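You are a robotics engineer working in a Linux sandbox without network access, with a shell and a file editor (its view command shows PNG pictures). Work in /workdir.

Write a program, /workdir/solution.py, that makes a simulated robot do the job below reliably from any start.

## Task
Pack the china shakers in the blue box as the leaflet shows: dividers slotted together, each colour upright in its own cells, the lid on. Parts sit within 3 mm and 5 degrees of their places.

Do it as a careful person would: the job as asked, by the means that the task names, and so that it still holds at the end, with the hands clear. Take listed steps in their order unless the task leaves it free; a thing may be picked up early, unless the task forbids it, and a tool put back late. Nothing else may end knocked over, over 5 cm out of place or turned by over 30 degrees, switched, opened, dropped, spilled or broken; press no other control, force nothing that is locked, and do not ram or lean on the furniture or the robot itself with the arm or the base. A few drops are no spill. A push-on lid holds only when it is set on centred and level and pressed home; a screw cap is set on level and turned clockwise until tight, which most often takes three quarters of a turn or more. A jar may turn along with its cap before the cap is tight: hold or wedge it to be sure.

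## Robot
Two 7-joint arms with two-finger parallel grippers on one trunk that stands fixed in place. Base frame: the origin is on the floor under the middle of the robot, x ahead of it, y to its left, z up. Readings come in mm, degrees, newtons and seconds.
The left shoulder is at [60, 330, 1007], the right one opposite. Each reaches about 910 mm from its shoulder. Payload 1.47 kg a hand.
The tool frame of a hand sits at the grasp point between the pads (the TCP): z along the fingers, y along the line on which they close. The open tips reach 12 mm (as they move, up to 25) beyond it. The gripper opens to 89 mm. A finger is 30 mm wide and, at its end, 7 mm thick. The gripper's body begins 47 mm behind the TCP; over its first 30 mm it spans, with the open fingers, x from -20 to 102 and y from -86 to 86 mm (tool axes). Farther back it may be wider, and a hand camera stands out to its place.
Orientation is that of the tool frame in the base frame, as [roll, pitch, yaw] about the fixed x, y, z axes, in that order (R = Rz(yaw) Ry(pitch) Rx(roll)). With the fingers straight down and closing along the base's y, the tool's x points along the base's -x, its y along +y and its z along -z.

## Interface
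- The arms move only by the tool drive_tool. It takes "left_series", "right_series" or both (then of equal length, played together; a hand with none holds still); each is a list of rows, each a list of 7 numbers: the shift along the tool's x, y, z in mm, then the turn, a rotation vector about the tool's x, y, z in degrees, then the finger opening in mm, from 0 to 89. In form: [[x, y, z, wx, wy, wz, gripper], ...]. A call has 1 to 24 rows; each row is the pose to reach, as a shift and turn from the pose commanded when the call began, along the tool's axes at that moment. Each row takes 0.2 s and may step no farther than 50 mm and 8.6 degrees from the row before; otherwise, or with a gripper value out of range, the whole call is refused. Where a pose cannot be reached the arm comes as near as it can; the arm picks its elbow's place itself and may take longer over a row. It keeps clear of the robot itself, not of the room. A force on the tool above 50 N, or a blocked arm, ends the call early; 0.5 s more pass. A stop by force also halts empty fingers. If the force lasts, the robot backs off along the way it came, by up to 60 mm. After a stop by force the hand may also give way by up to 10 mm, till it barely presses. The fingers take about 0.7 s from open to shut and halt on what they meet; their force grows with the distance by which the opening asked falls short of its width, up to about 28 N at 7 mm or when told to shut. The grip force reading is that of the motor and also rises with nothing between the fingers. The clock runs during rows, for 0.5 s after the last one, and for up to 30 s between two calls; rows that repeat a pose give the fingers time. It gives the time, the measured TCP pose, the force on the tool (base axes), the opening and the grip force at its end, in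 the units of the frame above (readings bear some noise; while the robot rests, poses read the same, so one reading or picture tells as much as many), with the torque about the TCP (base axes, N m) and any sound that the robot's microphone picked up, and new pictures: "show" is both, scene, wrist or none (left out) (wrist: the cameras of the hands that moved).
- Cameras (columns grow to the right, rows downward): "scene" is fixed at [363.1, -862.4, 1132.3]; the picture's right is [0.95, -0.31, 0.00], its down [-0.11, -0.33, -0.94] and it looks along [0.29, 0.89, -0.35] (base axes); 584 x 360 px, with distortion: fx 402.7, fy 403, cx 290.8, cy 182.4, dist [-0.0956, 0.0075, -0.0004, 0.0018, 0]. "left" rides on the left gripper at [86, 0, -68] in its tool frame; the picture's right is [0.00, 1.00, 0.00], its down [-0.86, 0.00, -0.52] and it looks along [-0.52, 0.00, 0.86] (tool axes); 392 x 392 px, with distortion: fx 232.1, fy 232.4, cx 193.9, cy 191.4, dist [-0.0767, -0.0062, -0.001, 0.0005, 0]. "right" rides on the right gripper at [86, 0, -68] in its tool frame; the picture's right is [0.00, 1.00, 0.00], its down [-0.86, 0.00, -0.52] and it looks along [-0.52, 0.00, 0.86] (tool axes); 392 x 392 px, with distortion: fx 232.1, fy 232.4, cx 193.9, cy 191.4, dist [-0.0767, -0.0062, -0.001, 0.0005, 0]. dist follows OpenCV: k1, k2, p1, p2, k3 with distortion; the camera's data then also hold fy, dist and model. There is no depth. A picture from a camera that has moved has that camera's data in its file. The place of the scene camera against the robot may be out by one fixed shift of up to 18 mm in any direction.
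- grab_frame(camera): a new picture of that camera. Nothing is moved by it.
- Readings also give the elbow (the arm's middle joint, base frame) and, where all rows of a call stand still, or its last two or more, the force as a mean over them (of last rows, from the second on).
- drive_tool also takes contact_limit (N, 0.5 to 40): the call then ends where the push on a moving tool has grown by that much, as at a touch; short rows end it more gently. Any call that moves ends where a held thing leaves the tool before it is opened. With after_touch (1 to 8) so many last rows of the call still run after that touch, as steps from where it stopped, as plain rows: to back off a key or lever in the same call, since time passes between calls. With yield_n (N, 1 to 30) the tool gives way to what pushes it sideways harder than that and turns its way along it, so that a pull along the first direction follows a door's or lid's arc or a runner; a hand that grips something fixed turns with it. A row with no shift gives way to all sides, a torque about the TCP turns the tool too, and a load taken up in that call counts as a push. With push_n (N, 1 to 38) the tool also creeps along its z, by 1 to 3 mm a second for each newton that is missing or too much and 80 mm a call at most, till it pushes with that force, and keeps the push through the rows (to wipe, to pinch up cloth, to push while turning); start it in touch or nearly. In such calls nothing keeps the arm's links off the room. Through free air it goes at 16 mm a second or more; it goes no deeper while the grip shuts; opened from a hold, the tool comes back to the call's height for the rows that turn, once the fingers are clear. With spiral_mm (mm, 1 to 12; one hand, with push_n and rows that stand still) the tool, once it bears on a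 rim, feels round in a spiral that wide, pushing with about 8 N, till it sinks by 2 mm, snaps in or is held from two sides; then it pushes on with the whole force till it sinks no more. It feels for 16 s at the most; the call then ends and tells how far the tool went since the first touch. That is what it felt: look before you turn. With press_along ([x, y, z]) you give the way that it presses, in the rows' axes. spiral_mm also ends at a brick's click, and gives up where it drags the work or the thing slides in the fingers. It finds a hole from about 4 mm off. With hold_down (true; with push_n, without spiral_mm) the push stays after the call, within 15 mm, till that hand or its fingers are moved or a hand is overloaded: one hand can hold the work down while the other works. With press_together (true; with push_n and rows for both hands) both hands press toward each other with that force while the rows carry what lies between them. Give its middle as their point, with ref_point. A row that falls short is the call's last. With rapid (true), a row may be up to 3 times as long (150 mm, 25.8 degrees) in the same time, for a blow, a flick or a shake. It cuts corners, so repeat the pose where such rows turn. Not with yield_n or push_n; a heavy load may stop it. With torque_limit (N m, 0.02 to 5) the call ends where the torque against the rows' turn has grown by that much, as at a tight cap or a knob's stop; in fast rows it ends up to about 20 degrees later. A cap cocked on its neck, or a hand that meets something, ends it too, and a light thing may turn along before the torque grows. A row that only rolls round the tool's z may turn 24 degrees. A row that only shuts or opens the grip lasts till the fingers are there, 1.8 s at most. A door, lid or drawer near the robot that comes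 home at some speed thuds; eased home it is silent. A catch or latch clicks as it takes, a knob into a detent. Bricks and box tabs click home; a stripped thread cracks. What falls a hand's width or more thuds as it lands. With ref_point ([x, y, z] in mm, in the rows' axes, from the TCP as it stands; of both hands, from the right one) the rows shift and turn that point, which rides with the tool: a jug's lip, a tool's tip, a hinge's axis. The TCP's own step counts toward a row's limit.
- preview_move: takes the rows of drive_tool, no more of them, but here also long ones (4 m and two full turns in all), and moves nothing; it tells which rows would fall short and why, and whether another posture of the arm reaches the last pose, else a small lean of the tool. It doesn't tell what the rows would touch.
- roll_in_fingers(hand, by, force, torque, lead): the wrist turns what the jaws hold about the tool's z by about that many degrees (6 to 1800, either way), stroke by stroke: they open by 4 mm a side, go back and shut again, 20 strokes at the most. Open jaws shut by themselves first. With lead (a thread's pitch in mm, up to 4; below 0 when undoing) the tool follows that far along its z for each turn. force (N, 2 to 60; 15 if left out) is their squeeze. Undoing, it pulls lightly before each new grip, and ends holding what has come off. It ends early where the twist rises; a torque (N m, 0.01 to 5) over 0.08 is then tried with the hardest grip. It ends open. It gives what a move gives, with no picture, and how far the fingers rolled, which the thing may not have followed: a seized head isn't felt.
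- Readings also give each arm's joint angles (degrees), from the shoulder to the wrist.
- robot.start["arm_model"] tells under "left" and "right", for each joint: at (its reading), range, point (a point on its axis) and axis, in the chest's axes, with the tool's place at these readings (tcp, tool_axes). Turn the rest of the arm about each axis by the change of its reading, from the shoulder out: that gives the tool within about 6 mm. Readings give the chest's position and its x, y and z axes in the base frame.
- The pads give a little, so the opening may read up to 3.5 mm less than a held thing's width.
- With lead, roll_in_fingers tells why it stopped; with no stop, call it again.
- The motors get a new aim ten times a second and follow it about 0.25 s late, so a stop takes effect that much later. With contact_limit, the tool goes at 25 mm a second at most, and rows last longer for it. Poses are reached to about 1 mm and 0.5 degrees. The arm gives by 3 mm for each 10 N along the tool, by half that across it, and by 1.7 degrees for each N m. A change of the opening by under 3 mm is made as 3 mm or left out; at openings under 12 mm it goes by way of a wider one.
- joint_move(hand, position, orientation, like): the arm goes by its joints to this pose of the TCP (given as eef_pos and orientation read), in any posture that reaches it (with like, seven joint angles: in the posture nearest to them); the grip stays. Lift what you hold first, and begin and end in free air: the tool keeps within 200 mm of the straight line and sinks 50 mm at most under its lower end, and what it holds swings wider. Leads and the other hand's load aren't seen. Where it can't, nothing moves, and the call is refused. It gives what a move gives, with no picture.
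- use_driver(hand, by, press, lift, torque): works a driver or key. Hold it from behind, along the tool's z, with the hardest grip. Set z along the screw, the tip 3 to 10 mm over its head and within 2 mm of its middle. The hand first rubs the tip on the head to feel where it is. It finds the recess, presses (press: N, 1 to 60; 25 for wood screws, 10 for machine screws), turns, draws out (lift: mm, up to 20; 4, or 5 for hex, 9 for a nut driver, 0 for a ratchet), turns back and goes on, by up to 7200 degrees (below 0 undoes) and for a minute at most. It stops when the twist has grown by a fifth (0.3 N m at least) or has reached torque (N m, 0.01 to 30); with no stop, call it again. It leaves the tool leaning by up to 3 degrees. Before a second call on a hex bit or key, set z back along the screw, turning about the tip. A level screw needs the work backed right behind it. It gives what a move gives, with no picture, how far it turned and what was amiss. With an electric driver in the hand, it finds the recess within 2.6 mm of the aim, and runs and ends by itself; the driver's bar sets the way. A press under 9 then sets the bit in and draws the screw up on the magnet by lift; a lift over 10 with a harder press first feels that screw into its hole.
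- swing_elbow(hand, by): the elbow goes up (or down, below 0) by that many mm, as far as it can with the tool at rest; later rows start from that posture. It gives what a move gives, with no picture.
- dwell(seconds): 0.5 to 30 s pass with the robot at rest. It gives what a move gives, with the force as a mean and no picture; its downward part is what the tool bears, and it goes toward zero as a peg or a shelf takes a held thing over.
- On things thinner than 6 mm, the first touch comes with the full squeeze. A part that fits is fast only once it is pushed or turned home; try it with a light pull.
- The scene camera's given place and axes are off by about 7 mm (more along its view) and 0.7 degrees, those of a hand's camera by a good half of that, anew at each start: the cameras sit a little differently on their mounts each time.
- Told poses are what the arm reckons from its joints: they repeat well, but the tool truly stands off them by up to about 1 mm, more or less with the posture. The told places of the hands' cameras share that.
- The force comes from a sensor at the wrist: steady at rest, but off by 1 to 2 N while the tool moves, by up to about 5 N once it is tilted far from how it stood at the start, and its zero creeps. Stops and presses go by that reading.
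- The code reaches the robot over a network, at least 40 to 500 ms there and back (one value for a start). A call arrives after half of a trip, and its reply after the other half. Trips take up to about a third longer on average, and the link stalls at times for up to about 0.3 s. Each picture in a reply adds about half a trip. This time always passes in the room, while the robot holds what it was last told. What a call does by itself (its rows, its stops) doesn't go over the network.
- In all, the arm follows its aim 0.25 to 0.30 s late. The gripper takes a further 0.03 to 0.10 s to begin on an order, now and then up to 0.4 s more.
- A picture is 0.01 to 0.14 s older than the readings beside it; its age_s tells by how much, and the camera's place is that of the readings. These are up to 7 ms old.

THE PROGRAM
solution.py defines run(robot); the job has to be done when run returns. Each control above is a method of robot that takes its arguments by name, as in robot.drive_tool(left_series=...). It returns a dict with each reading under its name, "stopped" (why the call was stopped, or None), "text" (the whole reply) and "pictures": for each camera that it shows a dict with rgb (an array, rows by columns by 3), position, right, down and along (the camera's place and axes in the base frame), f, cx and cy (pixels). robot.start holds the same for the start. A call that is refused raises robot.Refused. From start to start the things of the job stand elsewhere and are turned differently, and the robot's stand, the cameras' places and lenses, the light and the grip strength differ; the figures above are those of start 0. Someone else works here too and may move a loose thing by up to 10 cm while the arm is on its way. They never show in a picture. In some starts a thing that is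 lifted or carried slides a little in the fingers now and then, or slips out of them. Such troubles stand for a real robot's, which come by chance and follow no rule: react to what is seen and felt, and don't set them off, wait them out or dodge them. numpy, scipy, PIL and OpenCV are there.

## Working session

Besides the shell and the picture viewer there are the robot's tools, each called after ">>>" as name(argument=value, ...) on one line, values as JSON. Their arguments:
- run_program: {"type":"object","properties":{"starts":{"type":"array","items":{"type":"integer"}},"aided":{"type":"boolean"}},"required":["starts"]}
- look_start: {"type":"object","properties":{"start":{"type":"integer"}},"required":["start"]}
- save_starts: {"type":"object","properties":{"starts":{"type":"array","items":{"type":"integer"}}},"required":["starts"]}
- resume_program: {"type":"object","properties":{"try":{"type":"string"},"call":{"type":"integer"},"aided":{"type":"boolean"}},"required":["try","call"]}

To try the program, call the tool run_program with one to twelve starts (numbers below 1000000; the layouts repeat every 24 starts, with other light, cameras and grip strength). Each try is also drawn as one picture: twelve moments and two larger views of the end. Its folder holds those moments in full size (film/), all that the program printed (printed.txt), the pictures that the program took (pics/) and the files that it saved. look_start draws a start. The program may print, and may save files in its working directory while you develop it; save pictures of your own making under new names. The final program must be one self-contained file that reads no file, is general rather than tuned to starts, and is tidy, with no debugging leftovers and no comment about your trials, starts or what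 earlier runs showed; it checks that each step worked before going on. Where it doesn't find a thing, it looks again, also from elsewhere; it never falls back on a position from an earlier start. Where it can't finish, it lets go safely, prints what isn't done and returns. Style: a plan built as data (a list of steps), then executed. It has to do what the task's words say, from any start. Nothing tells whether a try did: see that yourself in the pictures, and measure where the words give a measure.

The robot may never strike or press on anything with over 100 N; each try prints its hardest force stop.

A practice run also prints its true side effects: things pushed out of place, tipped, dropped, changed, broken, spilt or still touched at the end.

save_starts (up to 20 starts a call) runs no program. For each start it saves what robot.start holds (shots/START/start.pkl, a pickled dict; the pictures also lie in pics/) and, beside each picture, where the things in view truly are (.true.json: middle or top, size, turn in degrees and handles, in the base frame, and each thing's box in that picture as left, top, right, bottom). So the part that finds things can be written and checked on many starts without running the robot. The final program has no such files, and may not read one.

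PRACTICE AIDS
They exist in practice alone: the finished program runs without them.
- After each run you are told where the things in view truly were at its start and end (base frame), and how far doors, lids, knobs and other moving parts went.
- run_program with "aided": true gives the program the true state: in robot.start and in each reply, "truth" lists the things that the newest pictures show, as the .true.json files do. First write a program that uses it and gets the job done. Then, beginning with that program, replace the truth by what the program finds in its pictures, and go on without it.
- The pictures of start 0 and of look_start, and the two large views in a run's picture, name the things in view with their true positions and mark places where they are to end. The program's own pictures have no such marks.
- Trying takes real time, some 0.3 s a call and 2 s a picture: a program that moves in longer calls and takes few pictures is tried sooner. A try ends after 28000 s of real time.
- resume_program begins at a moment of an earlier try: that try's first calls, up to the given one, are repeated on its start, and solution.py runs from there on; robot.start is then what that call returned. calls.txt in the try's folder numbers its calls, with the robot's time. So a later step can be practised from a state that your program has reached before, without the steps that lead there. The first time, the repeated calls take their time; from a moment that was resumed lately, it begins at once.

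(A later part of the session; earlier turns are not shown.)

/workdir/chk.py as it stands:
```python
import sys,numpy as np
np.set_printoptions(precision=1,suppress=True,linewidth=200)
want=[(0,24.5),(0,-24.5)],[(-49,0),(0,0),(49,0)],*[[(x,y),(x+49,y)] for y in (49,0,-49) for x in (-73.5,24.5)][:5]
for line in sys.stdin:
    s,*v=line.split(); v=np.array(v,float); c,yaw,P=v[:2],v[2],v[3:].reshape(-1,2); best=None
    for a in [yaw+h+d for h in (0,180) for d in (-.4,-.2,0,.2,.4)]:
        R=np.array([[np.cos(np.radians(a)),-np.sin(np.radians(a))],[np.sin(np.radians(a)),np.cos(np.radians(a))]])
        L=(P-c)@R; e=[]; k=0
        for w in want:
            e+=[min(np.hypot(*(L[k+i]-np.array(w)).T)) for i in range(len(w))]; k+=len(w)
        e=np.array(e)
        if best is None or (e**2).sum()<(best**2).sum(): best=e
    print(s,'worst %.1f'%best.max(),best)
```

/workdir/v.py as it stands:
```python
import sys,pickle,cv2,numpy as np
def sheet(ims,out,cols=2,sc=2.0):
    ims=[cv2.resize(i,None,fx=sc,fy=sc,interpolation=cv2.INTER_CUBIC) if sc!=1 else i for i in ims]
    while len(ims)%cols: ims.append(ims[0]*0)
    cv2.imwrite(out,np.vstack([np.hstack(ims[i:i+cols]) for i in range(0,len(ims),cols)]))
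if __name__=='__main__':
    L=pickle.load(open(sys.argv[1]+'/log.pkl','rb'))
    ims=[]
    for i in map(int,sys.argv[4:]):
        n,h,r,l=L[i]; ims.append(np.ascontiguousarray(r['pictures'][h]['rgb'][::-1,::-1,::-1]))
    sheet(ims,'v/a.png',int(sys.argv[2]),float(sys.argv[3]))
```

>>> run_program(starts=[145,146,148,149,150,151,152,153,154,155,156,157], aided=false)

```text
start 145: the program ran to its end; ended at 1361 s after 638 calls; force stops 0; side effects: none; picture: runs/030_start145/film.png
truly, at the start (base frame, mm): blue shaker box middle [639.0, 73.0, 763.0], turned 15.0 degrees; long divider middle [765.0, -220.0, 768.0], turned -90.0 degrees; long divider middle [798.0, -220.0, 768.0], turned -90.0 degrees; short divider middle [559.0, 349.0, 768.0], turned -80.0 degrees; short divider middle [589.0, 354.0, 768.0], turned -80.0 degrees; short divider middle [618.0, 359.0, 768.0], turned -80.0 degrees; red china shaker middle [653.0, -302.0, 779.0], turned 174.0 degrees; red china shaker middle [562.0, -94.0, 779.0], turned -54.0 degrees; yellow china shaker middle [721.0, -278.0, 779.0], turned -175.0 degrees; yellow china shaker middle [858.0, -177.0, 771.0], turned -68.0 degrees; blue china shaker middle [554.0, -259.0, 779.0], turned 119.0 degrees; blue china shaker middle [776.0, -33.0, 755.0], turned 179.0 degrees; green china shaker middle [644.0, -98.0, 779.0], turned 159.0 degrees; green china shaker middle [870.0, -256.0, 771.0], turned -169.0 degrees; white china shaker middle [580.0, -187.0, 779.0], turned -90.0 degrees; white china shaker middle [721.0, -340.0, 779.0], turned 58.0 degrees
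truly, at the end (base frame, mm): blue shaker box middle [640.0, 72.0, 763.0], turned 15.0 degrees; long divider middle [647.0, 49.0, 764.0], turned -165.0 degrees; long divider middle [634.0, 97.0, 764.0], turned -165.0 degrees; short divider middle [688.0, 85.0, 764.0], turned -75.0 degrees; short divider middle [640.0, 72.0, 764.0], turned -76.0 degrees; short divider middle [593.0, 60.0, 764.0], turned -75.0 degrees; red china shaker middle [676.0, 32.0, 775.0], turned 173.0 degrees; red china shaker middle [723.0, 44.0, 775.0], turned -98.0 degrees; yellow china shaker middle [627.0, 18.0, 775.0], turned -85.0 degrees; yellow china shaker middle [581.0, 8.0, 775.0], turned -84.0 degrees; blue china shaker middle [710.0, 91.0, 775.0], turned 114.0 degrees; blue china shaker middle [663.0, 79.0, 775.0], turned 87.0 degrees; green china shaker middle [617.0, 67.0, 775.0], turned 158.0 degrees; green china shaker middle [568.0, 55.0, 775.0], turned -155.0 degrees; white china shaker middle [651.0, 125.0, 775.0], turned -91.0 degrees; white china shaker middle [698.0, 138.0, 775.0], turned 117.0 degrees
The box is packed and closed.

start 146: the program ran to its end; ended at 1071 s after 556 calls; force stops 0; side effects: none; picture: runs/030_start146/film.png
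truly, at the start (base frame, mm): blue shaker box middle [465.0, 467.0, 763.0], turned 159.0 degrees; long divider middle [752.0, 307.0, 768.0], turned -44.0 degrees; long divider middle [775.0, 330.0, 768.0], turned -44.0 degrees; short divider middle [181.0, 605.0, 768.0], turned -48.0 degrees; short divider middle [204.0, 625.0, 768.0], turned -48.0 degrees; short divider middle [226.0, 645.0, 768.0], turned -48.0 degrees; red china shaker middle [739.0, 151.0, 779.0], turned -44.0 degrees; red china shaker middle [512.0, 251.0, 779.0], turned -51.0 degrees; yellow china shaker middle [748.0, 261.0, 779.0], turned -131.0 degrees; yellow china shaker middle [825.0, 399.0, 771.0], turned -33.0 degrees; blue china shaker middle [647.0, 151.0, 779.0], turned -44.0 degrees; blue china shaker middle [596.0, 365.0, 775.0], turned 51.0 degrees; green china shaker middle [597.0, 289.0, 779.0], turned -44.0 degrees; green china shaker middle [801.0, 181.0, 779.0], turned 48.0 degrees; white china shaker middle [599.0, 197.0, 779.0], turned -44.0 degrees; white china shaker middle [691.0, 197.0, 779.0], turned -44.0 degrees
truly, at the end (base frame, mm): blue shaker box middle [465.0, 469.0, 763.0], turned 159.0 degrees; long divider middle [456.0, 446.0, 764.0], turned -21.0 degrees; long divider middle [474.0, 493.0, 764.0], turned -21.0 degrees; short divider middle [466.0, 469.0, 764.0], turned -111.0 degrees; short divider middle [419.0, 487.0, 764.0], turned -111.0 degrees; short divider middle [512.0, 452.0, 764.0], turned -111.0 degrees; red china shaker middle [461.0, 524.0, 775.0], turned 40.0 degrees; red china shaker middle [414.0, 540.0, 775.0], turned 32.0 degrees; yellow china shaker middle [507.0, 505.0, 775.0], turned -63.0 degrees; yellow china shaker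 middle [552.0, 489.0, 775.0], turned -39.0 degrees; blue china shaker middle [443.0, 478.0, 775.0], turned 40.0 degrees; blue china shaker middle [397.0, 495.0, 775.0], turned 74.0 degrees; green china shaker middle [489.0, 460.0, 775.0], turned 24.0 degrees; green china shaker middle [534.0, 444.0, 775.0], turned 132.0 degrees; white china shaker middle [380.0, 449.0, 775.0], turned -5.0 degrees; white china shaker middle [426.0, 432.0, 775.0], turned -50.0 degrees
The box is packed and closed.

start 148: the program ran to its end; ended at 1105 s after 556 calls; force stops 0; side effects: none; picture: runs/030_start148/film.png
truly, at the start (base frame, mm): blue shaker box middle [637.0, 84.0, 763.0], turned -165.0 degrees; long divider middle [747.0, -195.0, 768.0], turned -84.0 degrees; long divider middle [780.0, -192.0, 768.0], turned -84.0 degrees; short divider middle [567.0, 389.0, 768.0], turned -91.0 degrees; short divider middle [597.0, 389.0, 768.0], turned -91.0 degrees; short divider middle [627.0, 388.0, 768.0], turned -91.0 degrees; red china shaker middle [845.0, -308.0, 771.0], turned -109.0 degrees; red china shaker middle [553.0, -115.0, 779.0], turned -84.0 degrees; yellow china shaker middle [693.0, -234.0, 779.0], turned -84.0 degrees; yellow china shaker middle [861.0, -231.0, 771.0], turned 39.0 degrees; blue china shaker middle [566.0, -246.0, 779.0], turned -84.0 degrees; blue china shaker middle [689.0, -70.0, 779.0], turned -110.0 degrees; green china shaker middle [617.0, -108.0, 779.0], turned -84.0 degrees; green china shaker middle [700.0, -299.0, 779.0], turned -84.0 degrees; white china shaker middle [560.0, -180.0, 779.0], turned -84.0 degrees; white china shaker middle [630.0, -240.0, 779.0], turned -84.0 degrees
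truly, at the end (base frame, mm): blue shaker box middle [639.0, 85.0, 763.0], turned -165.0 degrees; long divider middle [646.0, 61.0, 764.0], turned -165.0 degrees; long divider middle [633.0, 109.0, 764.0], turned -165.0 degrees; short divider middle [687.0, 97.0, 764.0], turned 105.0 degrees; short divider middle [639.0, 85.0, 764.0], turned 105.0 degrees; short divider middle [592.0, 72.0, 764.0], turned 105.0 degrees; red china shaker middle [724.0, 57.0, 775.0], turned -113.0 degrees; red china shaker middle [675.0, 44.0, 775.0], turned -115.0 degrees; yellow china shaker middle [628.0, 31.0, 775.0], turned -9.0 degrees; yellow china shaker middle [580.0, 18.0, 775.0], turned 40.0 degrees; blue china shaker middle [663.0, 91.0, 775.0], turned -40.0 degrees; blue china shaker middle [710.0, 104.0, 775.0], turned -106.0 degrees; green china shaker middle [569.0, 66.0, 775.0], turned -84.0 degrees; green china shaker middle [615.0, 79.0, 775.0], turned -25.0 degrees; white china shaker middle [651.0, 139.0, 775.0], turned -69.0 degrees; white china shaker middle [698.0, 151.0, 775.0], turned -70.0 degrees
The box is packed and closed.

start 149: the program ran to its end; ended at 1140 s after 525 calls; force stops 0; side effects: none; picture: runs/030_start149/film.png
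truly, at the start (base frame, mm): blue shaker box middle [656.0, 80.0, 763.0], turned -30.0 degrees; long divider middle [757.0, -227.0, 768.0], turned -91.0 degrees; long divider middle [790.0, -228.0, 768.0], turned -91.0 degrees; short divider middle [560.0, 376.0, 768.0], turned -88.0 degrees; short divider middle [590.0, 376.0, 768.0], turned -88.0 degrees; short divider middle [620.0, 377.0, 768.0], turned -88.0 degrees; red china shaker middle [634.0, -323.0, 779.0], turned -91.0 degrees; red china shaker middle [575.0, -123.0, 779.0], turned -91.0 degrees; yellow china shaker middle [840.0, -272.0, 771.0], turned 83.0 degrees; yellow china shaker middle [637.0, -191.0, 779.0], turned -91.0 degrees; blue china shaker middle [571.0, -255.0, 779.0], turned -91.0 degrees; blue china shaker middle [703.0, -127.0, 779.0], turned -91.0 degrees; green china shaker middle [639.0, -125.0, 779.0], turned -91.0 degrees; green china shaker middle [716.0, -250.0, 779.0], turned 69.0 degrees; white china shaker middle [573.0, -189.0, 779.0], turned -91.0 degrees; white china shaker middle [718.0, -183.0, 779.0], turned -4.0 degrees
truly, at the end (base frame, mm): blue shaker box middle [625.0, 48.0, 763.0], turned -30.0 degrees; long divider middle [638.0, 69.0, 764.0], turned 150.0 degrees; long divider middle [613.0, 26.0, 764.0], turned 150.0 degrees; short divider middle [583.0, 73.0, 764.0], turned -120.0 degrees; short divider middle [625.0, 48.0, 764.0], turned -120.0 degrees; short divider middle [668.0, 23.0, 764.0], turned -120.0 degrees; red china shaker middle [586.0, 129.0, 775.0], turned -32.0 degrees; red china shaker middle [629.0, 103.0, 775.0], turned -46.0 degrees; yellow china shaker middle [671.0, 79.0, 775.0], turned 158.0 degrees; yellow china shaker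 middle [713.0, 53.0, 775.0], turned -91.0 degrees; blue china shaker middle [604.0, 61.0, 775.0], turned -92.0 degrees; blue china shaker middle [562.0, 85.0, 775.0], turned -48.0 degrees; green china shaker middle [689.0, 11.0, 775.0], turned -62.0 degrees; green china shaker middle [648.0, 35.0, 775.0], turned 114.0 degrees; white china shaker middle [579.0, 18.0, 775.0], turned -88.0 degrees; white china shaker middle [537.0, 43.0, 775.0], turned 26.0 degrees
The box is packed and closed.

start 150: the program ran to its end; ended at 1610 s after 736 calls; force stops 0; side effects: none; picture: runs/030_start150/film.png
truly, at the start (base frame, mm): blue shaker box middle [711.0, 89.0, 763.0], turned 81.0 degrees; long divider middle [765.0, -220.0, 768.0], turned -90.0 degrees; long divider middle [798.0, -220.0, 768.0], turned -90.0 degrees; short divider middle [567.0, 378.0, 768.0], turned -89.0 degrees; short divider middle [597.0, 378.0, 768.0], turned -89.0 degrees; short divider middle [627.0, 378.0, 768.0], turned -89.0 degrees; red china shaker middle [644.0, -319.0, 779.0], turned -90.0 degrees; red china shaker middle [580.0, -121.0, 779.0], turned -90.0 degrees; yellow china shaker middle [869.0, -259.0, 771.0], turned -111.0 degrees; yellow china shaker middle [638.0, -222.0, 779.0], turned 52.0 degrees; blue china shaker middle [534.0, -260.0, 775.0], turned 7.0 degrees; blue china shaker middle [708.0, -121.0, 779.0], turned -90.0 degrees; green china shaker middle [644.0, -121.0, 779.0], turned -90.0 degrees; green china shaker middle [708.0, -319.0, 779.0], turned -90.0 degrees; white china shaker middle [580.0, -187.0, 779.0], turned -90.0 degrees; white china shaker middle [728.0, -261.0, 779.0], turned -96.0 degrees
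truly, at the end (base frame, mm): blue shaker box middle [649.0, 40.0, 763.0], turned 81.0 degrees; long divider middle [674.0, 36.0, 764.0], turned -99.0 degrees; long divider middle [625.0, 44.0, 764.0], turned -99.0 degrees; short divider middle [657.0, 89.0, 764.0], turned 170.0 degrees; short divider middle [650.0, 40.0, 764.0], turned 170.0 degrees; short divider middle [642.0, -9.0, 764.0], turned 170.0 degrees; red china shaker middle [710.0, 104.0, 775.0], turned -70.0 degrees; red china shaker middle [702.0, 56.0, 775.0], turned -69.0 degrees; yellow china shaker middle [685.0, -41.0, 775.0], turned -46.0 degrees; yellow china shaker middle [693.0, 6.0, 775.0], turned 44.0 degrees; blue china shaker middle [653.0, 64.0, 775.0], turned -94.0 degrees; blue china shaker middle [662.0, 112.0, 775.0], turned -39.0 degrees; green china shaker middle [638.0, -33.0, 775.0], turned -24.0 degrees; green china shaker middle [645.0, 16.0, 775.0], turned -69.0 degrees; white china shaker middle [605.0, 71.0, 775.0], turned -70.0 degrees; white china shaker middle [614.0, 121.0, 775.0], turned -93.0 degrees
Setback: the left hand did not arrive (stopped in row 7 (left hand): the held thing left the tool; the commanded pose is now the measured one).
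Setback: the red is not where it should be.
Setback: the right hand did not arrive (stopped in row 7 (right hand): the held thing left the tool; the commanded pose is now the measured one).
The box is packed and closed.

start 151: the program ran to its end; ended at 1393 s after 639 calls; force stops 0; side effects: none; picture: runs/030_start151/film.png
truly, at the start (base frame, mm): blue shaker box middle [658.0, 72.0, 763.0], turned -41.0 degrees; long divider middle [765.0, -220.0, 768.0], turned -90.0 degrees; long divider middle [798.0, -220.0, 768.0], turned -90.0 degrees; short divider middle [542.0, 360.0, 768.0], turned -87.0 degrees; short divider middle [572.0, 361.0, 768.0], turned -87.0 degrees; short divider middle [602.0, 363.0, 768.0], turned -87.0 degrees; red china shaker middle [641.0, -280.0, 779.0], turned -61.0 degrees; red china shaker middle [641.0, -353.0, 779.0], turned 146.0 degrees; yellow china shaker middle [723.0, -283.0, 779.0], turned 71.0 degrees; yellow china shaker middle [644.0, -187.0, 779.0], turned -90.0 degrees; blue china shaker middle [580.0, -253.0, 779.0], turned -90.0 degrees; blue china shaker middle [708.0, -121.0, 779.0], turned -90.0 degrees; green china shaker middle [650.0, -130.0, 779.0], turned 154.0 degrees; green china shaker middle [874.0, -161.0, 771.0], turned 65.0 degrees; white china shaker middle [580.0, -187.0, 779.0], turned -90.0 degrees; white china shaker middle [873.0, -260.0, 771.0], turned 132.0 degrees
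truly, at the end (base frame, mm): blue shaker box middle [627.0, 55.0, 763.0], turned -41.0 degrees; long divider middle [643.0, 74.0, 764.0], turned 139.0 degrees; long divider middle [611.0, 36.0, 764.0], turned 139.0 degrees; short divider middle [590.0, 88.0, 764.0], turned -131.0 degrees; short divider middle [627.0, 55.0, 764.0], turned -131.0 degrees; short divider middle [664.0, 23.0, 764.0], turned -131.0 degrees; red china shaker middle [640.0, 108.0, 775.0], turned -27.0 degrees; red china shaker middle [604.0, 140.0, 775.0], turned -151.0 degrees; yellow china shaker middle [678.0, 75.0, 775.0], turned 120.0 degrees; yellow china shaker middle [714.0, 43.0, 775.0], turned -102.0 degrees; blue china shaker middle [608.0, 71.0, 775.0], turned -101.0 degrees; blue china shaker middle [571.0, 103.0, 775.0], turned -87.0 degrees; green china shaker middle [645.0, 39.0, 775.0], turned -172.0 degrees; green china shaker middle [682.0, 7.0, 775.0], turned 69.0 degrees; white china shaker middle [576.0, 34.0, 775.0], turned -102.0 degrees; white china shaker middle [539.0, 67.0, 775.0], turned -164.0 degrees
Setback: the black is not where it should be.
Setback: the blue is not where it should be.
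The box is packed and closed.

start 152: the program ran to its end; ended at 1221 s after 599 calls; force stops 0; side effects: none; picture: runs/030_start152/film.png
truly, at the start (base frame, mm): blue shaker box middle [635.0, 94.0, 763.0], turned 122.0 degrees; long divider middle [748.0, -243.0, 768.0], turned -102.0 degrees; long divider middle [781.0, -250.0, 768.0], turned -102.0 degrees; short divider middle [553.0, 391.0, 768.0], turned -88.0 degrees; short divider middle [583.0, 392.0, 768.0], turned -88.0 degrees; short divider middle [613.0, 393.0, 768.0], turned -88.0 degrees; red china shaker middle [872.0, -252.0, 771.0], turned 9.0 degrees; red china shaker middle [539.0, -312.0, 779.0], turned 118.0 degrees; yellow china shaker middle [870.0, -320.0, 771.0], turned 14.0 degrees; yellow china shaker middle [636.0, -187.0, 779.0], turned -102.0 degrees; blue china shaker middle [549.0, -241.0, 779.0], turned -14.0 degrees; blue china shaker middle [712.0, -135.0, 779.0], turned -102.0 degrees; green china shaker middle [656.0, -93.0, 779.0], turned 141.0 degrees; green china shaker middle [621.0, -306.0, 779.0], turned -22.0 degrees; white china shaker middle [574.0, -174.0, 779.0], turned -102.0 degrees; white china shaker middle [623.0, -252.0, 779.0], turned -102.0 degrees
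truly, at the end (base frame, mm): blue shaker box middle [606.0, 78.0, 763.0], turned 110.0 degrees; long divider middle [630.0, 86.0, 764.0], turned -70.0 degrees; long divider middle [583.0, 69.0, 764.0], turned -70.0 degrees; short divider middle [589.0, 124.0, 764.0], turned -160.0 degrees; short divider middle [606.0, 77.0, 764.0], turned -160.0 degrees; short divider middle [623.0, 31.0, 764.0], turned -160.0 degrees; red china shaker middle [627.0, 163.0, 775.0], turned 89.0 degrees; red china shaker middle [643.0, 117.0, 775.0], turned -177.0 degrees; yellow china shaker middle [677.0, 25.0, 775.0], turned 108.0 degrees; yellow china shaker middle [659.0, 71.0, 775.0], turned -112.0 degrees; blue china shaker middle [597.0, 101.0, 775.0], turned -9.0 degrees; blue china shaker middle [580.0, 147.0, 775.0], turned -21.0 degrees; green china shaker middle [615.0, 55.0, 775.0], turned 145.0 degrees; green china shaker middle [632.0, 8.0, 775.0], turned -2.0 degrees; white china shaker middle [552.0, 84.0, 775.0], turned -52.0 degrees; white china shaker middle [536.0, 130.0, 775.0], turned -82.0 degrees
The box is packed and closed.

start 153: the program ran to its end; ended at 1409 s after 667 calls; force stops 0; side effects: none; picture: runs/030_start153/film.png
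truly, at the start (base frame, mm): blue shaker box middle [635.0, 79.0, 763.0], turned 93.0 degrees; long divider middle [758.0, -244.0, 768.0], turned -94.0 degrees; long divider middle [791.0, -247.0, 768.0], turned -94.0 degrees; short divider middle [566.0, 369.0, 768.0], turned -87.0 degrees; short divider middle [595.0, 371.0, 768.0], turned -87.0 degrees; short divider middle [625.0, 373.0, 768.0], turned -87.0 degrees; red china shaker middle [630.0, -335.0, 779.0], turned -94.0 degrees; red china shaker middle [588.0, -104.0, 779.0], turned -82.0 degrees; yellow china shaker middle [708.0, -265.0, 779.0], turned -170.0 degrees; yellow china shaker middle [626.0, -190.0, 779.0], turned -163.0 degrees; blue china shaker middle [733.0, -52.0, 755.0], turned 163.0 degrees; blue china shaker middle [791.0, -92.0, 775.0], turned 77.0 degrees; green china shaker middle [658.0, -103.0, 779.0], turned -54.0 degrees; green china shaker middle [694.0, -339.0, 779.0], turned -94.0 degrees; white china shaker middle [552.0, -188.0, 779.0], turned 177.0 degrees; white china shaker middle [635.0, -269.0, 779.0], turned -94.0 degrees
truly, at the end (base frame, mm): blue shaker box middle [605.0, 78.0, 763.0], turned 93.0 degrees; long divider middle [630.0, 80.0, 764.0], turned -87.0 degrees; long divider middle [580.0, 77.0, 764.0], turned 93.0 degrees; short divider middle [602.0, 128.0, 764.0], turned -177.0 degrees; short divider middle [605.0, 79.0, 764.0], turned -177.0 degrees; short divider middle [607.0, 29.0, 764.0], turned -178.0 degrees; red china shaker middle [651.0, 104.0, 775.0], turned -18.0 degrees; red china shaker middle [649.0, 154.0, 775.0], turned -33.0 degrees; yellow china shaker middle [654.0, 56.0, 775.0], turned 177.0 degrees; yellow china shaker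 middle [656.0, 6.0, 775.0], turned -130.0 degrees; blue china shaker middle [602.0, 152.0, 775.0], turned 33.0 degrees; blue china shaker middle [603.0, 103.0, 775.0], turned 40.0 degrees; green china shaker middle [609.0, 6.0, 775.0], turned -51.0 degrees; green china shaker middle [606.0, 54.0, 775.0], turned -62.0 degrees; white china shaker middle [552.0, 150.0, 775.0], turned -150.0 degrees; white china shaker middle [555.0, 100.0, 775.0], turned -46.0 degrees
The box is packed and closed.

start 154: the program ran to its end; ended at 1452 s after 670 calls; force stops 0; side effects: none; picture: runs/030_start154/film.png
truly, at the start (base frame, mm): blue shaker box middle [704.0, 62.0, 763.0], turned -65.0 degrees; long divider middle [765.0, -220.0, 768.0], turned -90.0 degrees; long divider middle [798.0, -220.0, 768.0], turned -90.0 degrees; short divider middle [564.0, 349.0, 768.0], turned -86.0 degrees; short divider middle [594.0, 351.0, 768.0], turned -86.0 degrees; short divider middle [624.0, 354.0, 768.0], turned -86.0 degrees; red china shaker middle [644.0, -319.0, 779.0], turned -90.0 degrees; red china shaker middle [532.0, -84.0, 775.0], turned -154.0 degrees; yellow china shaker middle [862.0, -194.0, 771.0], turned -44.0 degrees; yellow china shaker middle [870.0, -272.0, 771.0], turned -46.0 degrees; blue china shaker middle [580.0, -253.0, 779.0], turned -90.0 degrees; blue china shaker middle [708.0, -121.0, 779.0], turned -90.0 degrees; green china shaker middle [644.0, -147.0, 779.0], turned -59.0 degrees; green china shaker middle [708.0, -319.0, 779.0], turned -90.0 degrees; white china shaker middle [530.0, -194.0, 775.0], turned -119.0 degrees; white china shaker middle [650.0, -217.0, 779.0], turned 102.0 degrees
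truly, at the end (base frame, mm): blue shaker box middle [644.0, 46.0, 763.0], turned -77.0 degrees; long divider middle [668.0, 52.0, 764.0], turned -77.0 degrees; long divider middle [620.0, 40.0, 764.0], turned -77.0 degrees; short divider middle [632.0, 95.0, 764.0], turned 14.0 degrees; short divider middle [644.0, 46.0, 764.0], turned 13.0 degrees; short divider middle [655.0, -2.0, 764.0], turned 14.0 degrees; red china shaker middle [686.0, 82.0, 775.0], turned -77.0 degrees; red china shaker middle [674.0, 130.0, 775.0], turned -139.0 degrees; yellow china shaker middle [709.0, -14.0, 775.0], turned 14.0 degrees; yellow china shaker middle [698.0, 33.0, 775.0], turned 42.0 degrees; blue china shaker middle [638.0, 70.0, 775.0], turned -16.0 degrees; blue china shaker middle [627.0, 118.0, 775.0], turned -76.0 degrees; green china shaker middle [660.0, -25.0, 775.0], turned 14.0 degrees; green china shaker middle [650.0, 22.0, 775.0], turned -47.0 degrees; white china shaker middle [590.0, 58.0, 775.0], turned -63.0 degrees; white china shaker middle [580.0, 107.0, 775.0], turned 85.0 degrees
Setback: the right hand did not arrive (stopped in row 8 (right hand): the held thing left the tool; the commanded pose is now the measured one).
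Setback: the right hand did not arrive (stopped in row 8 (right hand): the held thing left the tool; the commanded pose is now the measured one).
The box is packed and closed.

start 155: the program ran to its end; ended at 1683 s after 707 calls; force stops 0; side effects: none; picture: runs/030_start155/film.png
truly, at the start (base frame, mm): blue shaker box middle [644.0, 158.0, 763.0], turned -86.0 degrees; long divider middle [765.0, -170.0, 768.0], turned -90.0 degrees; long divider middle [798.0, -170.0, 768.0], turned -90.0 degrees; short divider middle [560.0, 440.0, 768.0], turned -90.0 degrees; short divider middle [590.0, 440.0, 768.0], turned -90.0 degrees; short divider middle [620.0, 440.0, 768.0], turned -90.0 degrees; red china shaker middle [696.0, -292.0, 779.0], turned -135.0 degrees; red china shaker middle [508.0, 2.0, 759.0], turned -131.0 degrees; yellow china shaker middle [708.0, -203.0, 779.0], turned -90.0 degrees; yellow china shaker middle [644.0, -137.0, 779.0], turned -90.0 degrees; blue china shaker middle [566.0, -219.0, 779.0], turned -100.0 degrees; blue china shaker middle [703.0, -47.0, 779.0], turned -66.0 degrees; green china shaker middle [656.0, 21.0, 756.0], turned 144.0 degrees; green china shaker middle [854.0, -161.0, 771.0], turned 51.0 degrees; white china shaker middle [795.0, -353.0, 757.0], turned 6.0 degrees; white china shaker middle [644.0, -203.0, 779.0], turned -90.0 degrees
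truly, at the end (base frame, mm): blue shaker box middle [597.0, 111.0, 763.0], turned -86.0 degrees; long divider middle [621.0, 113.0, 764.0], turned -86.0 degrees; long divider middle [571.0, 109.0, 764.0], turned 94.0 degrees; short divider middle [593.0, 161.0, 764.0], turned -176.0 degrees; short divider middle [597.0, 111.0, 764.0], turned -176.0 degrees; short divider middle [599.0, 62.0, 764.0], turned -176.0 degrees; red china shaker middle [644.0, 139.0, 775.0], turned -116.0 degrees; red china shaker middle [639.0, 187.0, 775.0], turned -5.0 degrees; yellow china shaker middle [646.0, 89.0, 775.0], turned -56.0 degrees; yellow china shaker middle [650.0, 41.0, 775.0], turned -41.0 degrees; blue china shaker middle [596.0, 135.0, 775.0], turned -112.0 degrees; blue china shaker middle [591.0, 184.0, 775.0], turned -77.0 degrees; green china shaker middle [602.0, 38.0, 775.0], turned 160.0 degrees; green china shaker middle [599.0, 85.0, 775.0], turned 26.0 degrees; white china shaker middle [543.0, 181.0, 775.0], turned 80.0 degrees; white china shaker middle [547.0, 132.0, 775.0], turned -11.0 degrees
The box is packed and closed.

start 156: the program ran to its end; ended at 2681 s after 1001 calls; force stops 0; side effects: sh lid on the floor; sh blue0 broken; picture: runs/030_start156/film.png
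truly, at the start (base frame, mm): blue shaker box middle [632.0, 154.0, 763.0], turned -77.0 degrees; long divider middle [765.0, -170.0, 768.0], turned -90.0 degrees; long divider middle [798.0, -170.0, 768.0], turned -90.0 degrees; short divider middle [554.0, 439.0, 768.0], turned -85.0 degrees; short divider middle [584.0, 441.0, 768.0], turned -85.0 degrees; short divider middle [614.0, 444.0, 768.0], turned -85.0 degrees; red china shaker middle [862.0, -149.0, 771.0], turned 94.0 degrees; red china shaker middle [569.0, -98.0, 779.0], turned -15.0 degrees; yellow china shaker middle [707.0, -227.0, 779.0], turned 4.0 degrees; yellow china shaker middle [644.0, -137.0, 779.0], turned -90.0 degrees; blue china shaker middle [530.0, -209.0, 775.0], turned -28.0 degrees; blue china shaker middle [642.0, 8.0, 755.0], turned -167.0 degrees; green china shaker middle [557.0, 38.0, 756.0], turned -169.0 degrees; green china shaker middle [869.0, -243.0, 771.0], turned 14.0 degrees; white china shaker middle [769.0, 21.0, 757.0], turned -158.0 degrees; white china shaker middle [644.0, -203.0, 779.0], turned -90.0 degrees
truly, at the end (base frame, mm): blue shaker box middle [699.0, 89.0, 763.0], turned -102.0 degrees; long divider middle [724.0, 84.0, 764.0], turned -102.0 degrees; long divider middle [675.0, 94.0, 764.0], turned -102.0 degrees; short divider middle [709.0, 137.0, 764.0], turned 168.0 degrees; short divider middle [699.0, 89.0, 764.0], turned 168.0 degrees; short divider middle [690.0, 40.0, 764.0], turned 168.0 degrees; red china shaker middle [763.0, 151.0, 775.0], turned 111.0 degrees; red china shaker middle [190.0, 52.0, 65.0], turned 7.0 degrees; yellow china shaker middle [742.0, 54.0, 775.0], turned 23.0 degrees; yellow china shaker middle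 [733.0, 7.0, 775.0], turned -72.0 degrees; blue china shaker middle [-5869.0, 1153.0, -60000.0], turned 95.0 degrees; blue china shaker middle [779.0, 258.0, 771.0], turned 60.0 degrees; green china shaker middle [677.0, 259.0, 771.0], turned 64.0 degrees; green china shaker middle [869.0, -243.0, 771.0], turned 14.0 degrees; white china shaker middle [635.0, 617.0, 771.0], turned 54.0 degrees; white china shaker middle [642.0, -203.0, 779.0], turned -90.0 degrees
Setback: the blue is not where it should be.
Setback: the left hand did not arrive (69 mm and 37 degrees off).
Setback: the box is no longer where it was.
Setback: no red is to be seen.
Setback: no red is to be seen.
Setback: no red is to be seen.
Setback: no red is to be seen.
Setback: no red is to be seen.
Setback: no red is to be seen.
Setback: no red is to be seen.
Not done: red, blue, blue, green, green, black, black, white, white, lid

start 157: the program ran to its end; ended at 1277 s after 560 calls; force stops 0; side effects: none; picture: runs/030_start157/film.png
truly, at the start (base frame, mm): blue shaker box middle [605.0, 97.0, 763.0], turned -98.0 degrees; long divider middle [752.0, -197.0, 768.0], turned -91.0 degrees; long divider middle [785.0, -197.0, 768.0], turned -91.0 degrees; short divider middle [553.0, 381.0, 768.0], turned -79.0 degrees; short divider middle [583.0, 387.0, 768.0], turned -79.0 degrees; short divider middle [612.0, 392.0, 768.0], turned -79.0 degrees; red china shaker middle [630.0, -295.0, 779.0], turned -91.0 degrees; red china shaker middle [819.0, -76.0, 771.0], turned 112.0 degrees; yellow china shaker middle [849.0, -258.0, 771.0], turned 122.0 degrees; yellow china shaker middle [631.0, -163.0, 779.0], turned -91.0 degrees; blue china shaker middle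 [566.0, -228.0, 779.0], turned -91.0 degrees; blue china shaker middle [696.0, -97.0, 779.0], turned -91.0 degrees; green china shaker middle [568.0, -97.0, 779.0], turned 66.0 degrees; green china shaker middle [694.0, -295.0, 779.0], turned -91.0 degrees; white china shaker middle [567.0, -162.0, 779.0], turned -91.0 degrees; white china shaker middle [671.0, -233.0, 779.0], turned 163.0 degrees
truly, at the end (base frame, mm): blue shaker box middle [607.0, 97.0, 763.0], turned -98.0 degrees; long divider middle [631.0, 94.0, 764.0], turned -98.0 degrees; long divider middle [582.0, 101.0, 764.0], turned -98.0 degrees; short divider middle [613.0, 146.0, 764.0], turned -8.0 degrees; short divider middle [607.0, 97.0, 764.0], turned -8.0 degrees; short divider middle [599.0, 48.0, 764.0], turned -8.0 degrees; red china shaker middle [658.0, 114.0, 775.0], turned -59.0 degrees; red china shaker middle [667.0, 164.0, 775.0], turned 164.0 degrees; yellow china shaker middle [652.0, 66.0, 775.0], turned -171.0 degrees; yellow china shaker middle [645.0, 17.0, 775.0], turned -55.0 degrees; blue china shaker middle [611.0, 122.0, 775.0], turned -24.0 degrees; blue china shaker middle [617.0, 169.0, 775.0], turned -36.0 degrees; green china shaker middle [597.0, 24.0, 775.0], turned 118.0 degrees; green china shaker middle [604.0, 72.0, 775.0], turned -9.0 degrees; white china shaker middle [562.0, 129.0, 775.0], turned -21.0 degrees; white china shaker middle [569.0, 177.0, 775.0], turned 157.0 degrees
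Setback: the right hand did not arrive (stopped in row 6 (right hand): the held thing left the tool; the commanded pose is now the measured one).
The box is packed and closed.
```

```bash
cd /workdir; cmp solution.py /tmp/final_029.py && echo same; python3 chk.py <<'E'
145 640 72 15 647 49 634 97 688 85 640 72 593 60 676 32 723 44 627 18 581 8 710 91 663 79 617 67 568 55 651 125 698 138
146 465 469 159 456 446 474 493 466 469 419 487 512 452 461 524 414 540 507 505 552 489 443 478 397 495 489 460 534 444 380 449 426 432
148 639 85 -165 646 61 633 109 687 97 639 85 592 72 724 57 675 44 628 31 580 18 663 91 710 104 569 66 615 79 651 139 698 151
149 625 48 -30 638 69 613 26 583 73 625 48 668 23 586 129 629 103 671 79 713 53 604 61 562 85 689 11 648 35 579 18 537 43
150 649 40 81 674 36 625 44 657 89 650 40 642 -9 710 104 702 56 685 -41 693 6 653 64 662 112 638 -33 645 16 605 71 614 121
151 627 55 -41 643 74 611 36 590 88 627 55 664 23 640 108 604 140 678 75 714 43 608 71 571 103 645 39 682 7 576 34 539 67
152 606 78 110 630 86 583 69 589 124 606 77 623 31 627 163 643 117 677 25 659 71 597 101 580 147 615 55 632 8 552 84 536 130
153 605 78 93 630 80 580 77 602 128 605 79 607 29 651 104 649 154 654 56 656 6 602 152 603 103 609 6 606 54 552 150 555 100
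154 644 46 -77 668 52 620 40 632 95 644 46 655 -2 686 82 674 130 709 -14 698 33 638 70 627 118 660 -25 650 22 590 58 580 107
155 597 111 -86 621 113 571 109 593 161 597 111 599 62 644 139 639 187 646 89 650 41 596 135 591 184 602 38 599 85 543 181 547 132
157 607 97 -98 631 94 582 101 613 146 607 97 599 48 658 114 667 164 652 66 645 17 611 122 617 169 597 24 604 72 562 129 569 177
E
ls runs/030_start156; cat runs/030_start156/printed.txt; wc -l runs/030_start156/calls.txt; head -5 runs/030_start156/calls.txt | cut -c1-300; cat lib.py
```

```text
same
145 worst 2.0 [1.1 1.3 0.9 0.  0.5 1.2 1.  1.7 2.  1.2 1.1 1.4 1.8 0.7 0.8]
146 worst 2.0 [0.3 1.1 1.  0.6 1.3 1.6 1.  2.  0.9 1.  0.7 1.1 1.1 1.1 1.3]
148 worst 1.5 [0.8 0.4 0.8 0.  0.6 1.5 0.2 0.4 1.  0.4 0.2 1.1 0.4 0.9 0.5]
149 worst 2.0 [0.6 1.  0.3 0.  0.8 1.6 0.5 1.1 0.2 0.6 0.4 0.6 2.  0.2 0.2]
150 worst 1.9 [0.8 0.2 0.7 1.  1.2 0.8 0.7 0.6 1.9 0.2 1.1 1.1 0.2 1.2 1.4]
151 worst 0.8 [0.6 0.6 0.7 0.  0.3 0.8 0.3 0.8 0.7 0.6 0.8 0.5 0.5 0.4 0.6]
152 worst 1.6 [1.  0.6 0.2 1.  1.  0.8 1.  0.7 1.6 0.6 0.9 0.6 1.3 0.5 1.2]
153 worst 1.9 [1.  0.6 1.2 1.  0.4 1.9 1.4 1.1 1.8 0.8 1.  1.5 0.5 1.1 0.2]
154 worst 1.5 [0.4 0.4 1.5 0.  0.5 0.8 1.3 0.3 0.8 0.4 0.5 1.1 0.4 0.8 1.1]
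155 worst 1.9 [0.5 1.6 1.3 0.  1.4 0.2 1.9 1.9 1.  0.8 0.9 0.3 1.6 0.1 0.6]
157 worst 1.6 [0.6 0.9 1.1 0.  1.1 1.  1.6 0.2 0.3 0.9 0.9 0.5 0.9 0.8 0.3]
calls.txt
film
film.png
pics
printed.txt
solution.py
Setback: the blue is not where it should be.
Setback: the left hand did not arrive (69 mm and 37 degrees off).
Setback: the box is no longer where it was.
Setback: no red is to be seen.
Setback: no red is to be seen.
Setback: no red is to be seen.
Setback: no red is to be seen.
Setback: no red is to be seen.
Setback: no red is to be seen.
Setback: no red is to be seen.
Not done: red, blue, blue, green, green, black, black, white, white, lid
1001 runs/030_start156/calls.txt
1 4.5 s joint_move
2 6.0 s drive_tool
3 9.6 s joint_move
4 11.1 s drive_tool
5 14.0 s drive_tool
import pickle,glob,types,sys,time,cv2,numpy as np
from v import sheet
np.set_printoptions(precision=2,suppress=True,linewidth=200)
src=''.join(open(f).read() for f in sorted(glob.glob('/workdir/dev/p[0-9]*.py')))
open('/tmp/sol_all.py','w').write(src)
def LOG(*a,**k): pass
def TRUTH(p): return ""
PLACE=TRUTH
exec(compile(src,'/tmp/sol_all.py','exec'),globals())
class Fake:
    def __init__(s,start): s.start=start
def load(run,start=None):
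    L=pickle.load(open(f'/workdir/runs/{run}/log.pkl','rb'))
    st=L[0][2] if L[0][0]=='start' else pickle.load(open(f'/workdir/shots/{run.split("start")[1]}/start.pkl','rb'))
    sp=bare_spots(st['pictures']['scene']); H={s:Hand(Fake(st),s,Balance(sp)) for s in ('left','right')}
    V={}
    for k,s in enumerate(H): V[-1-k]=View(H[s],st['pictures'][s]); V[-1-k].name='start'
    for i,(n,h,r,l) in enumerate(L):
        if h is None: continue
        H[h].read(l); V[i]=View(H[h],r['pictures'][h]); V[i].name=n; V[i].truth=r.get('truth')
    return H,V,L
def bgr(v): return np.ascontiguousarray(v.rgb[...,::-1]).astype(np.uint8)
def truths(L):
    T={}
    for n,h,r,l in L:
        if n=='lift': break
        for t in r.get('truth') or []:
            c=np.array(t['centre']); k=T.setdefault(t['name'],[])
            if all(norm(c-np.array(u['centre']))>12 for u in k): k.append(t)
    return T
class Plot:
    def __init__(s,xr,yr,step=(.2,.2),n=700):
        s.xr,s.yr,s.n=xr,yr,n; s.im=np.full((n,n,3),255,np.uint8)
        for x in np.arange(np.ceil(xr[0]/step[0])*step[0],xr[1],step[0]):
            u=int(s.uv(x,0)[0]); s.im[:,u]=215; cv2.putText(s.im,f'{x:.3g}' if abs(x)>1e-6 else '0',(u+1,n-4),0,.35,(0,0,0))
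        for y in np.arange(np.ceil(yr[0]/step[1])*step[1],yr[1],step[1]):
            u=int(s.uv(0,y)[1]); s.im[min(u,n-1)]=215; cv2.putText(s.im,f'{y:.3g}' if abs(y)>1e-6 else '0',(1,u-2),0,.35,(0,0,0))
    def uv(s,x,y): return (x-s.xr[0])/(s.xr[1]-s.xr[0])*s.n,(s.yr[1]-y)/(s.yr[1]-s.yr[0])*s.n
    def dots(s,x,y,c,r=1):
        for u,v in zip(*s.uv(np.array(x),np.array(y))): cv2.circle(s.im,(int(u),int(v)),r,c,-1)
COL={'red':(0,0,255),'yellow':(0,200,220),'blue':(255,0,0),'green':(0,170,0),'white':(255,0,255),'black':(0,0,0),'cream':(220,220,0),'card':(20,70,140),'navy':(120,40,0),'wood':(100,170,255),'tab':(80,0,140),'table':(150,150,150)}
def tonemap(v):
    o=np.zeros((392,392,3))+60.
    for k in ('table','wood','card','tab','white','cream','black','navy','red','yellow','blue','green'):
        v.tone(k,np.zeros((1,2))); t=v.tones[k][...,None]/255; o=o*(1-t)+t*np.array(COL[k])
    return o.astype(np.uint8)
def draw(v,things,sc=3,others=(),im=None):
    a=cv2.resize(bgr(v),None,fx=sc,fy=sc,interpolation=cv2.INTER_CUBIC) if im is None else im
    for t in things:
        f=trace(t,v,others,2)
        if f:
            uv=v.project(apply(t.pose,f.points)); w=misses(f,1.8)[1]
            for p,x in zip(uv,w): cv2.circle(a,tuple(((p+.5)*sc*16-8).astype(int)),10 if sc<2.5 else 18,(0,255,0) if x>.3 else (0,0,255) if x<.1 else (0,255,255),-1,cv2.LINE_AA,4)
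    return a
def crop(v,things,pt,r,size=400,others=(),dots=True):
    c=v.project(np.array(pt,float)); rp=r*232/max(apply(inv(v.pose),pt)[2],30); sc=size/(2*rp)
    M=np.array([[sc,0,size/2-sc*c[0]],[0,sc,size/2-sc*c[1]]]); a=cv2.warpAffine(bgr(v),M,(size,size),flags=cv2.INTER_CUBIC)
    for t in things if dots else ():
        f=trace(t,v,others,2)
        if f:
            uv=v.project(apply(t.pose,f.points)); w=misses(f,1.8)[1]
            for p,x in zip(uv@M[:,:2].T+M[:,2],w): cv2.circle(a,tuple((p*16).astype(int)),18,(0,255,0) if x>.3 else (0,0,255) if x<.1 else (0,255,255),-1,cv2.LINE_AA,4)
    return a
def xyyaw(T): return np.r_[T[:3,3],bearing(T[:3,0])]
from scipy.spatial import cKDTree
def measure(make,params,jobs,free=None,rounds=(3,2,2,2),sig=3.0):
    """jobs: list of (freedom dict, views, hands, others, things using make)"""
    free=free or list(params)
    for reach in rounds:
        sh=make(**params); dsh=[make(**{**params,k:params[k]+0.01}) for k in free]
        N=np.eye(len(free))/sig**2; b=np.zeros(len(free)); res=[]
        for freedom,views,hands,others,using in jobs:
            for t in using: t.shape=sh
            fit(freedom,views,others,(reach,),hands)
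            movers=list(freedom)+list(hands); n=6*len(movers); P=len(free)
            A=np.zeros((n+P,n+P)); A[:n,:n]=np.diag(np.concatenate([freedom.get(m,MOUNT_DOUBT) for m in movers])**-2.); g=np.zeros(n+P)
            for t in using:
                for v in views:
                    f=trace(t,v,others,reach)
                    if not f: continue
                    w_,wt=misses(f,reach*.5); wt=wt*min(1,np.sqrt(40/len(wt))); lo,lc=levers(f); J=np.zeros((len(wt),n+P))
                    i=movers.index(t); J[:,6*i:6*i+6]=lo
                    if v.hand in movers: i=movers.index(v.hand); J[:,6*i:6*i+6]=lc
                    eye=apply(inv(t.pose),v.eye)
                    for k,s2 in enumerate(dsh):
                        pts=s2.edges[:,0] if isinstance(s2,Blocks) else s2.outline(eye).points
                        d,ix=cKDTree(pts).query(f.points); J[:,n+k]=np.where(d<.1,((pts[ix]-f.points)*lo[:,:3]).sum(1)/0.01,0)
                    A+=J.T@(J*wt[:,None]); g+=J.T@(w_*wt); res.append(w_[wt>.05])
            K=A[n:,:n]@inv(A[:n,:n]); N+=A[n:,n:]-K@A[:n,n:]; b+=g[n:]-K@g[:n]
        d=np.linalg.solve(N,b)
        for k,x in zip(free,d): params[k]=float(params[k]+x)
    print({k:round(v,2) for k,v in params.items()},'sd',np.sqrt(np.diag(inv(N))),'rms',np.concatenate(res).std())
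    return params
def fixes(H): return ' '.join(f'{h.side[0]}{np.r_[h.fix[:3,3],turn_of(h.fix)]}' for h in H.values())
def rv(v,T,o,ex,ey,xr,yr,sc,grid=10,gam=1):
    xs=np.arange(xr[0],xr[1],1/sc);ys=np.arange(yr[1],yr[0],-1/sc);X,Y=np.meshgrid(xs,ys)
    uv=v.project(apply(T,np.array(o)+X[...,None]*np.array(ex)+Y[...,None]*np.array(ey))).astype(np.float32)
    im=cv2.remap((255*(bgr(v)/255)**gam).astype(np.uint8),uv,None,cv2.INTER_CUBIC); o=im.copy()
    for x in range(int(np.ceil(xr[0]/grid))*grid,int(xr[1]),grid): u=int(round((x-xr[0])*sc)); o[:,u]=(0,255,255); cv2.putText(im,str(x),(u,10),0,.33,(0,255,255))
    for y in range(int(np.floor(yr[1]/grid))*grid,int(yr[0]),-grid): u=int(round((yr[1]-y)*sc)); o[u]=(0,255,255); cv2.putText(im,str(y),(0,u),0,.33,(0,255,255))
    return cv2.addWeighted(im,.8,o,.2,0)
FR=(20,20,1,.1,.1,10)
def calib(run):
    H,V,L=load(run); T=truths(L); t=T['blue shaker box'][0]; ref=shift(*t['centre'][:2],740)@turn(z=t['yaw'])
    for h in H.values():
        box=Thing('box',BOX,ref); vs=[v for v in V.values() if v.hand is h and v.name!='lift' and (norm(v.eye-box.middle)<420 or v.name=='start')]
        fit({box:FR},vs,reaches=(12,8,5,3,2),hands=[h])
        if len(vs)>3:
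            for v in V.values():
                if v.hand is h: v.told=shift(*ref[:3,3]-box.pose[:3,3])@v.told
    return H,V,L,T,Thing('box',BOX,ref)
def cal(run):
    import os
    f=f'/tmp/cal_{run}.pkl'
    if not os.path.exists(f):
        H,V,L,T,box=calib(run); pickle.dump(({s:h.fix for s,h in H.items()},{i:v.told for i,v in V.items()},box.pose),open(f,'wb'))
    H,V,L=load(run); fx,told,bp=pickle.load(open(f,'rb'))
    for s in H: H[s].fix=fx[s]
    for i in V: V[i].told=told[i]
    return H,V,L,truths(L),Thing('box',bp)
RUNS=[f'010_start{n}' for n in range(24,36)]
def survey(V): return [v for v in V.values() if v.name in('survey','box','start')]

def bench_of(run):
    H,V,L,T,box=cal(run); b=Bench(Fake(L[0][2])); b.hands=list(H.values()); b.views=survey(V); b.table=Table(b.hands,b.hands[0].balance.spots)
    for v in b.views: b.table.add(v)
    return b,T
def tr(T,name):
    return [t for k in T if k.startswith(name) and 'box' not in k for t in T[k]]
def stocked(run):
    b,T=bench_of(run); b.things=[Thing(n,p) for n,p in pickle.load(open(f'/tmp/things_{run}.pkl','rb'))]
    return b,T
def planview(b,extra=(),size=520):
    P=Plot((-560,760),(300,1000),(100,100),size); P.uv=lambda y,x:((760-y)/1320*size*1.6,(1000-x)/1320*size*1.6)
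    P.im=np.full((int(size*1.6*700/1320),int(size*1.6),3),255,np.uint8)
    g=GRID[b.table.top.depth(GRID)>0]; P.dots(g[:,1],g[:,0],(215,215,215),3)
    for t in sorted(b.things,key=lambda t:t.name!='board'):
        s=t.skin(6); P.dots(s[:,1],s[:,0],COL.get(t.name,{'board':(150,200,255),'box':(200,100,0),'lid':(100,50,0)}.get(t.name,(60,90,140))),1)
    for t in extra: s=t.skin(12); P.dots(s[:,1],s[:,0],(255,0,255),0)
    return P.im
import json
def pics_of(run): return [f for f in sorted(glob.glob(f'/workdir/runs/{run}/pics/*.json'),key=lambda f:int(f.split('/')[-1].split('_')[0])) if 'true' not in f and '/000_' not in f]
def picture(f):
    d=json.load(open(f)); d['rgb']=cv2.imread(f.replace('.json','.png'))[...,::-1].copy(); return d
class FH(Hand):
    def __init__(s,side,pic,fix,offset,gap,shade):
        s.side,s.lens,s.fix,s.offset,s.gap,s.balance=side,Lens(pic),fix,offset,gap,Balance(GRID[0,:0]); s.balance.votes=[np.array(shade)]
_S={}
def snap(run,k):
    if run not in _S: _S[run]=pickle.load(open(f'/workdir/runs/{run}/snaps.pkl','rb')),pics_of(run)
    s=_S[run][0][k]; p=picture(_S[run][1][s['pic']-1])
    v=View(FH(s['side'],p,s['fix'],s['offset'],s['gap'],s['shade']),p); v.label=s['label']; v.truth=s['truth']
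    things=[]
    for n,pose,packed,held in s['things']:
        t=Thing(n,pose); t.packed=packed; t.held=held; things.append(t)
    return v,things
def show(run,ks,sc=1.3,cols=3,out='v/a.png',names=None):
    ims=[]
    for k in ks:
        v,th=snap(run,k); a=draw(v,[t for t in th if t.name not in('board','leaflet') and (names is None or t.name in names)],sc,th); cv2.putText(a,f'{k} {v.label}'[:30],(3,14),0,.5,(0,255,255)); ims.append(a)
    sheet(ims,out,cols,1)
def replay(run,n,fixes=None):
    """A bench with the first n pictures of a run (fingers shut), without moving."""
    k=int(run.split('start')[1])%24
    st=pickle.load(open(f'/workdir/shots/{k}/start.pkl','rb'))
    st=dict(st); st['pictures']={s:picture(f'/workdir/runs/{run}/pics/000_{s}.json') for s in ('left','right','scene')}
    b=Bench(Fake(st))
    for f in pics_of(run)[:n]:
        h=b.hands['right' in f.split('/')[-1]]; h.gap=0.0
        b.views.append(View(h,picture(f))); b.table.add(b.views[-1])
    for h,x in zip(b.hands,fixes or ()):
        h.offset=np.array(x[:3],float); h.fix=shift(*x[3:6])@turn(*x[6:])
    return b

def bench_at(run,k,n=20):
    b=replay(run,n); s=pickle.load(open(f'/workdir/runs/{run}/snaps.pkl','rb'))[k]
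    for name,pose,packed,held in s['things']:
        t=Thing(name,pose); t.packed=packed; b.things.append(t)
    for t in b.all('board'): b.table.bears(t)
    b.workers=b.hands if int(run.split('start')[1])%24!=2 else b.hands[:1]
    return b

def hue_gap(a, b): return norm((a - b)[..., 1:] * (1, 0.6), axis=-1)
def restock(run,k,lo,hi):
    """Bench with the pictures lo..hi (1-based, as in snaps) and the calibration of snap k."""
    b=replay(run,0); b.views=[]; b.table.renew()
    S=pickle.load(open(f'/workdir/runs/{run}/snaps.pkl','rb'))
    for h in b.hands:
        s=next((s for s in S if s['side']==h.side),None)
        if s: h.fix,h.offset=s['fix'],s['offset']
    for f in pics_of(run)[lo-1:hi]:
        h=b.hands['right' in f.split('/')[-1]]; h.gap=0.0
        b.views.append(View(h,picture(f))); b.table.add(b.views[-1])
    b.workers=b.hands
    return b
```

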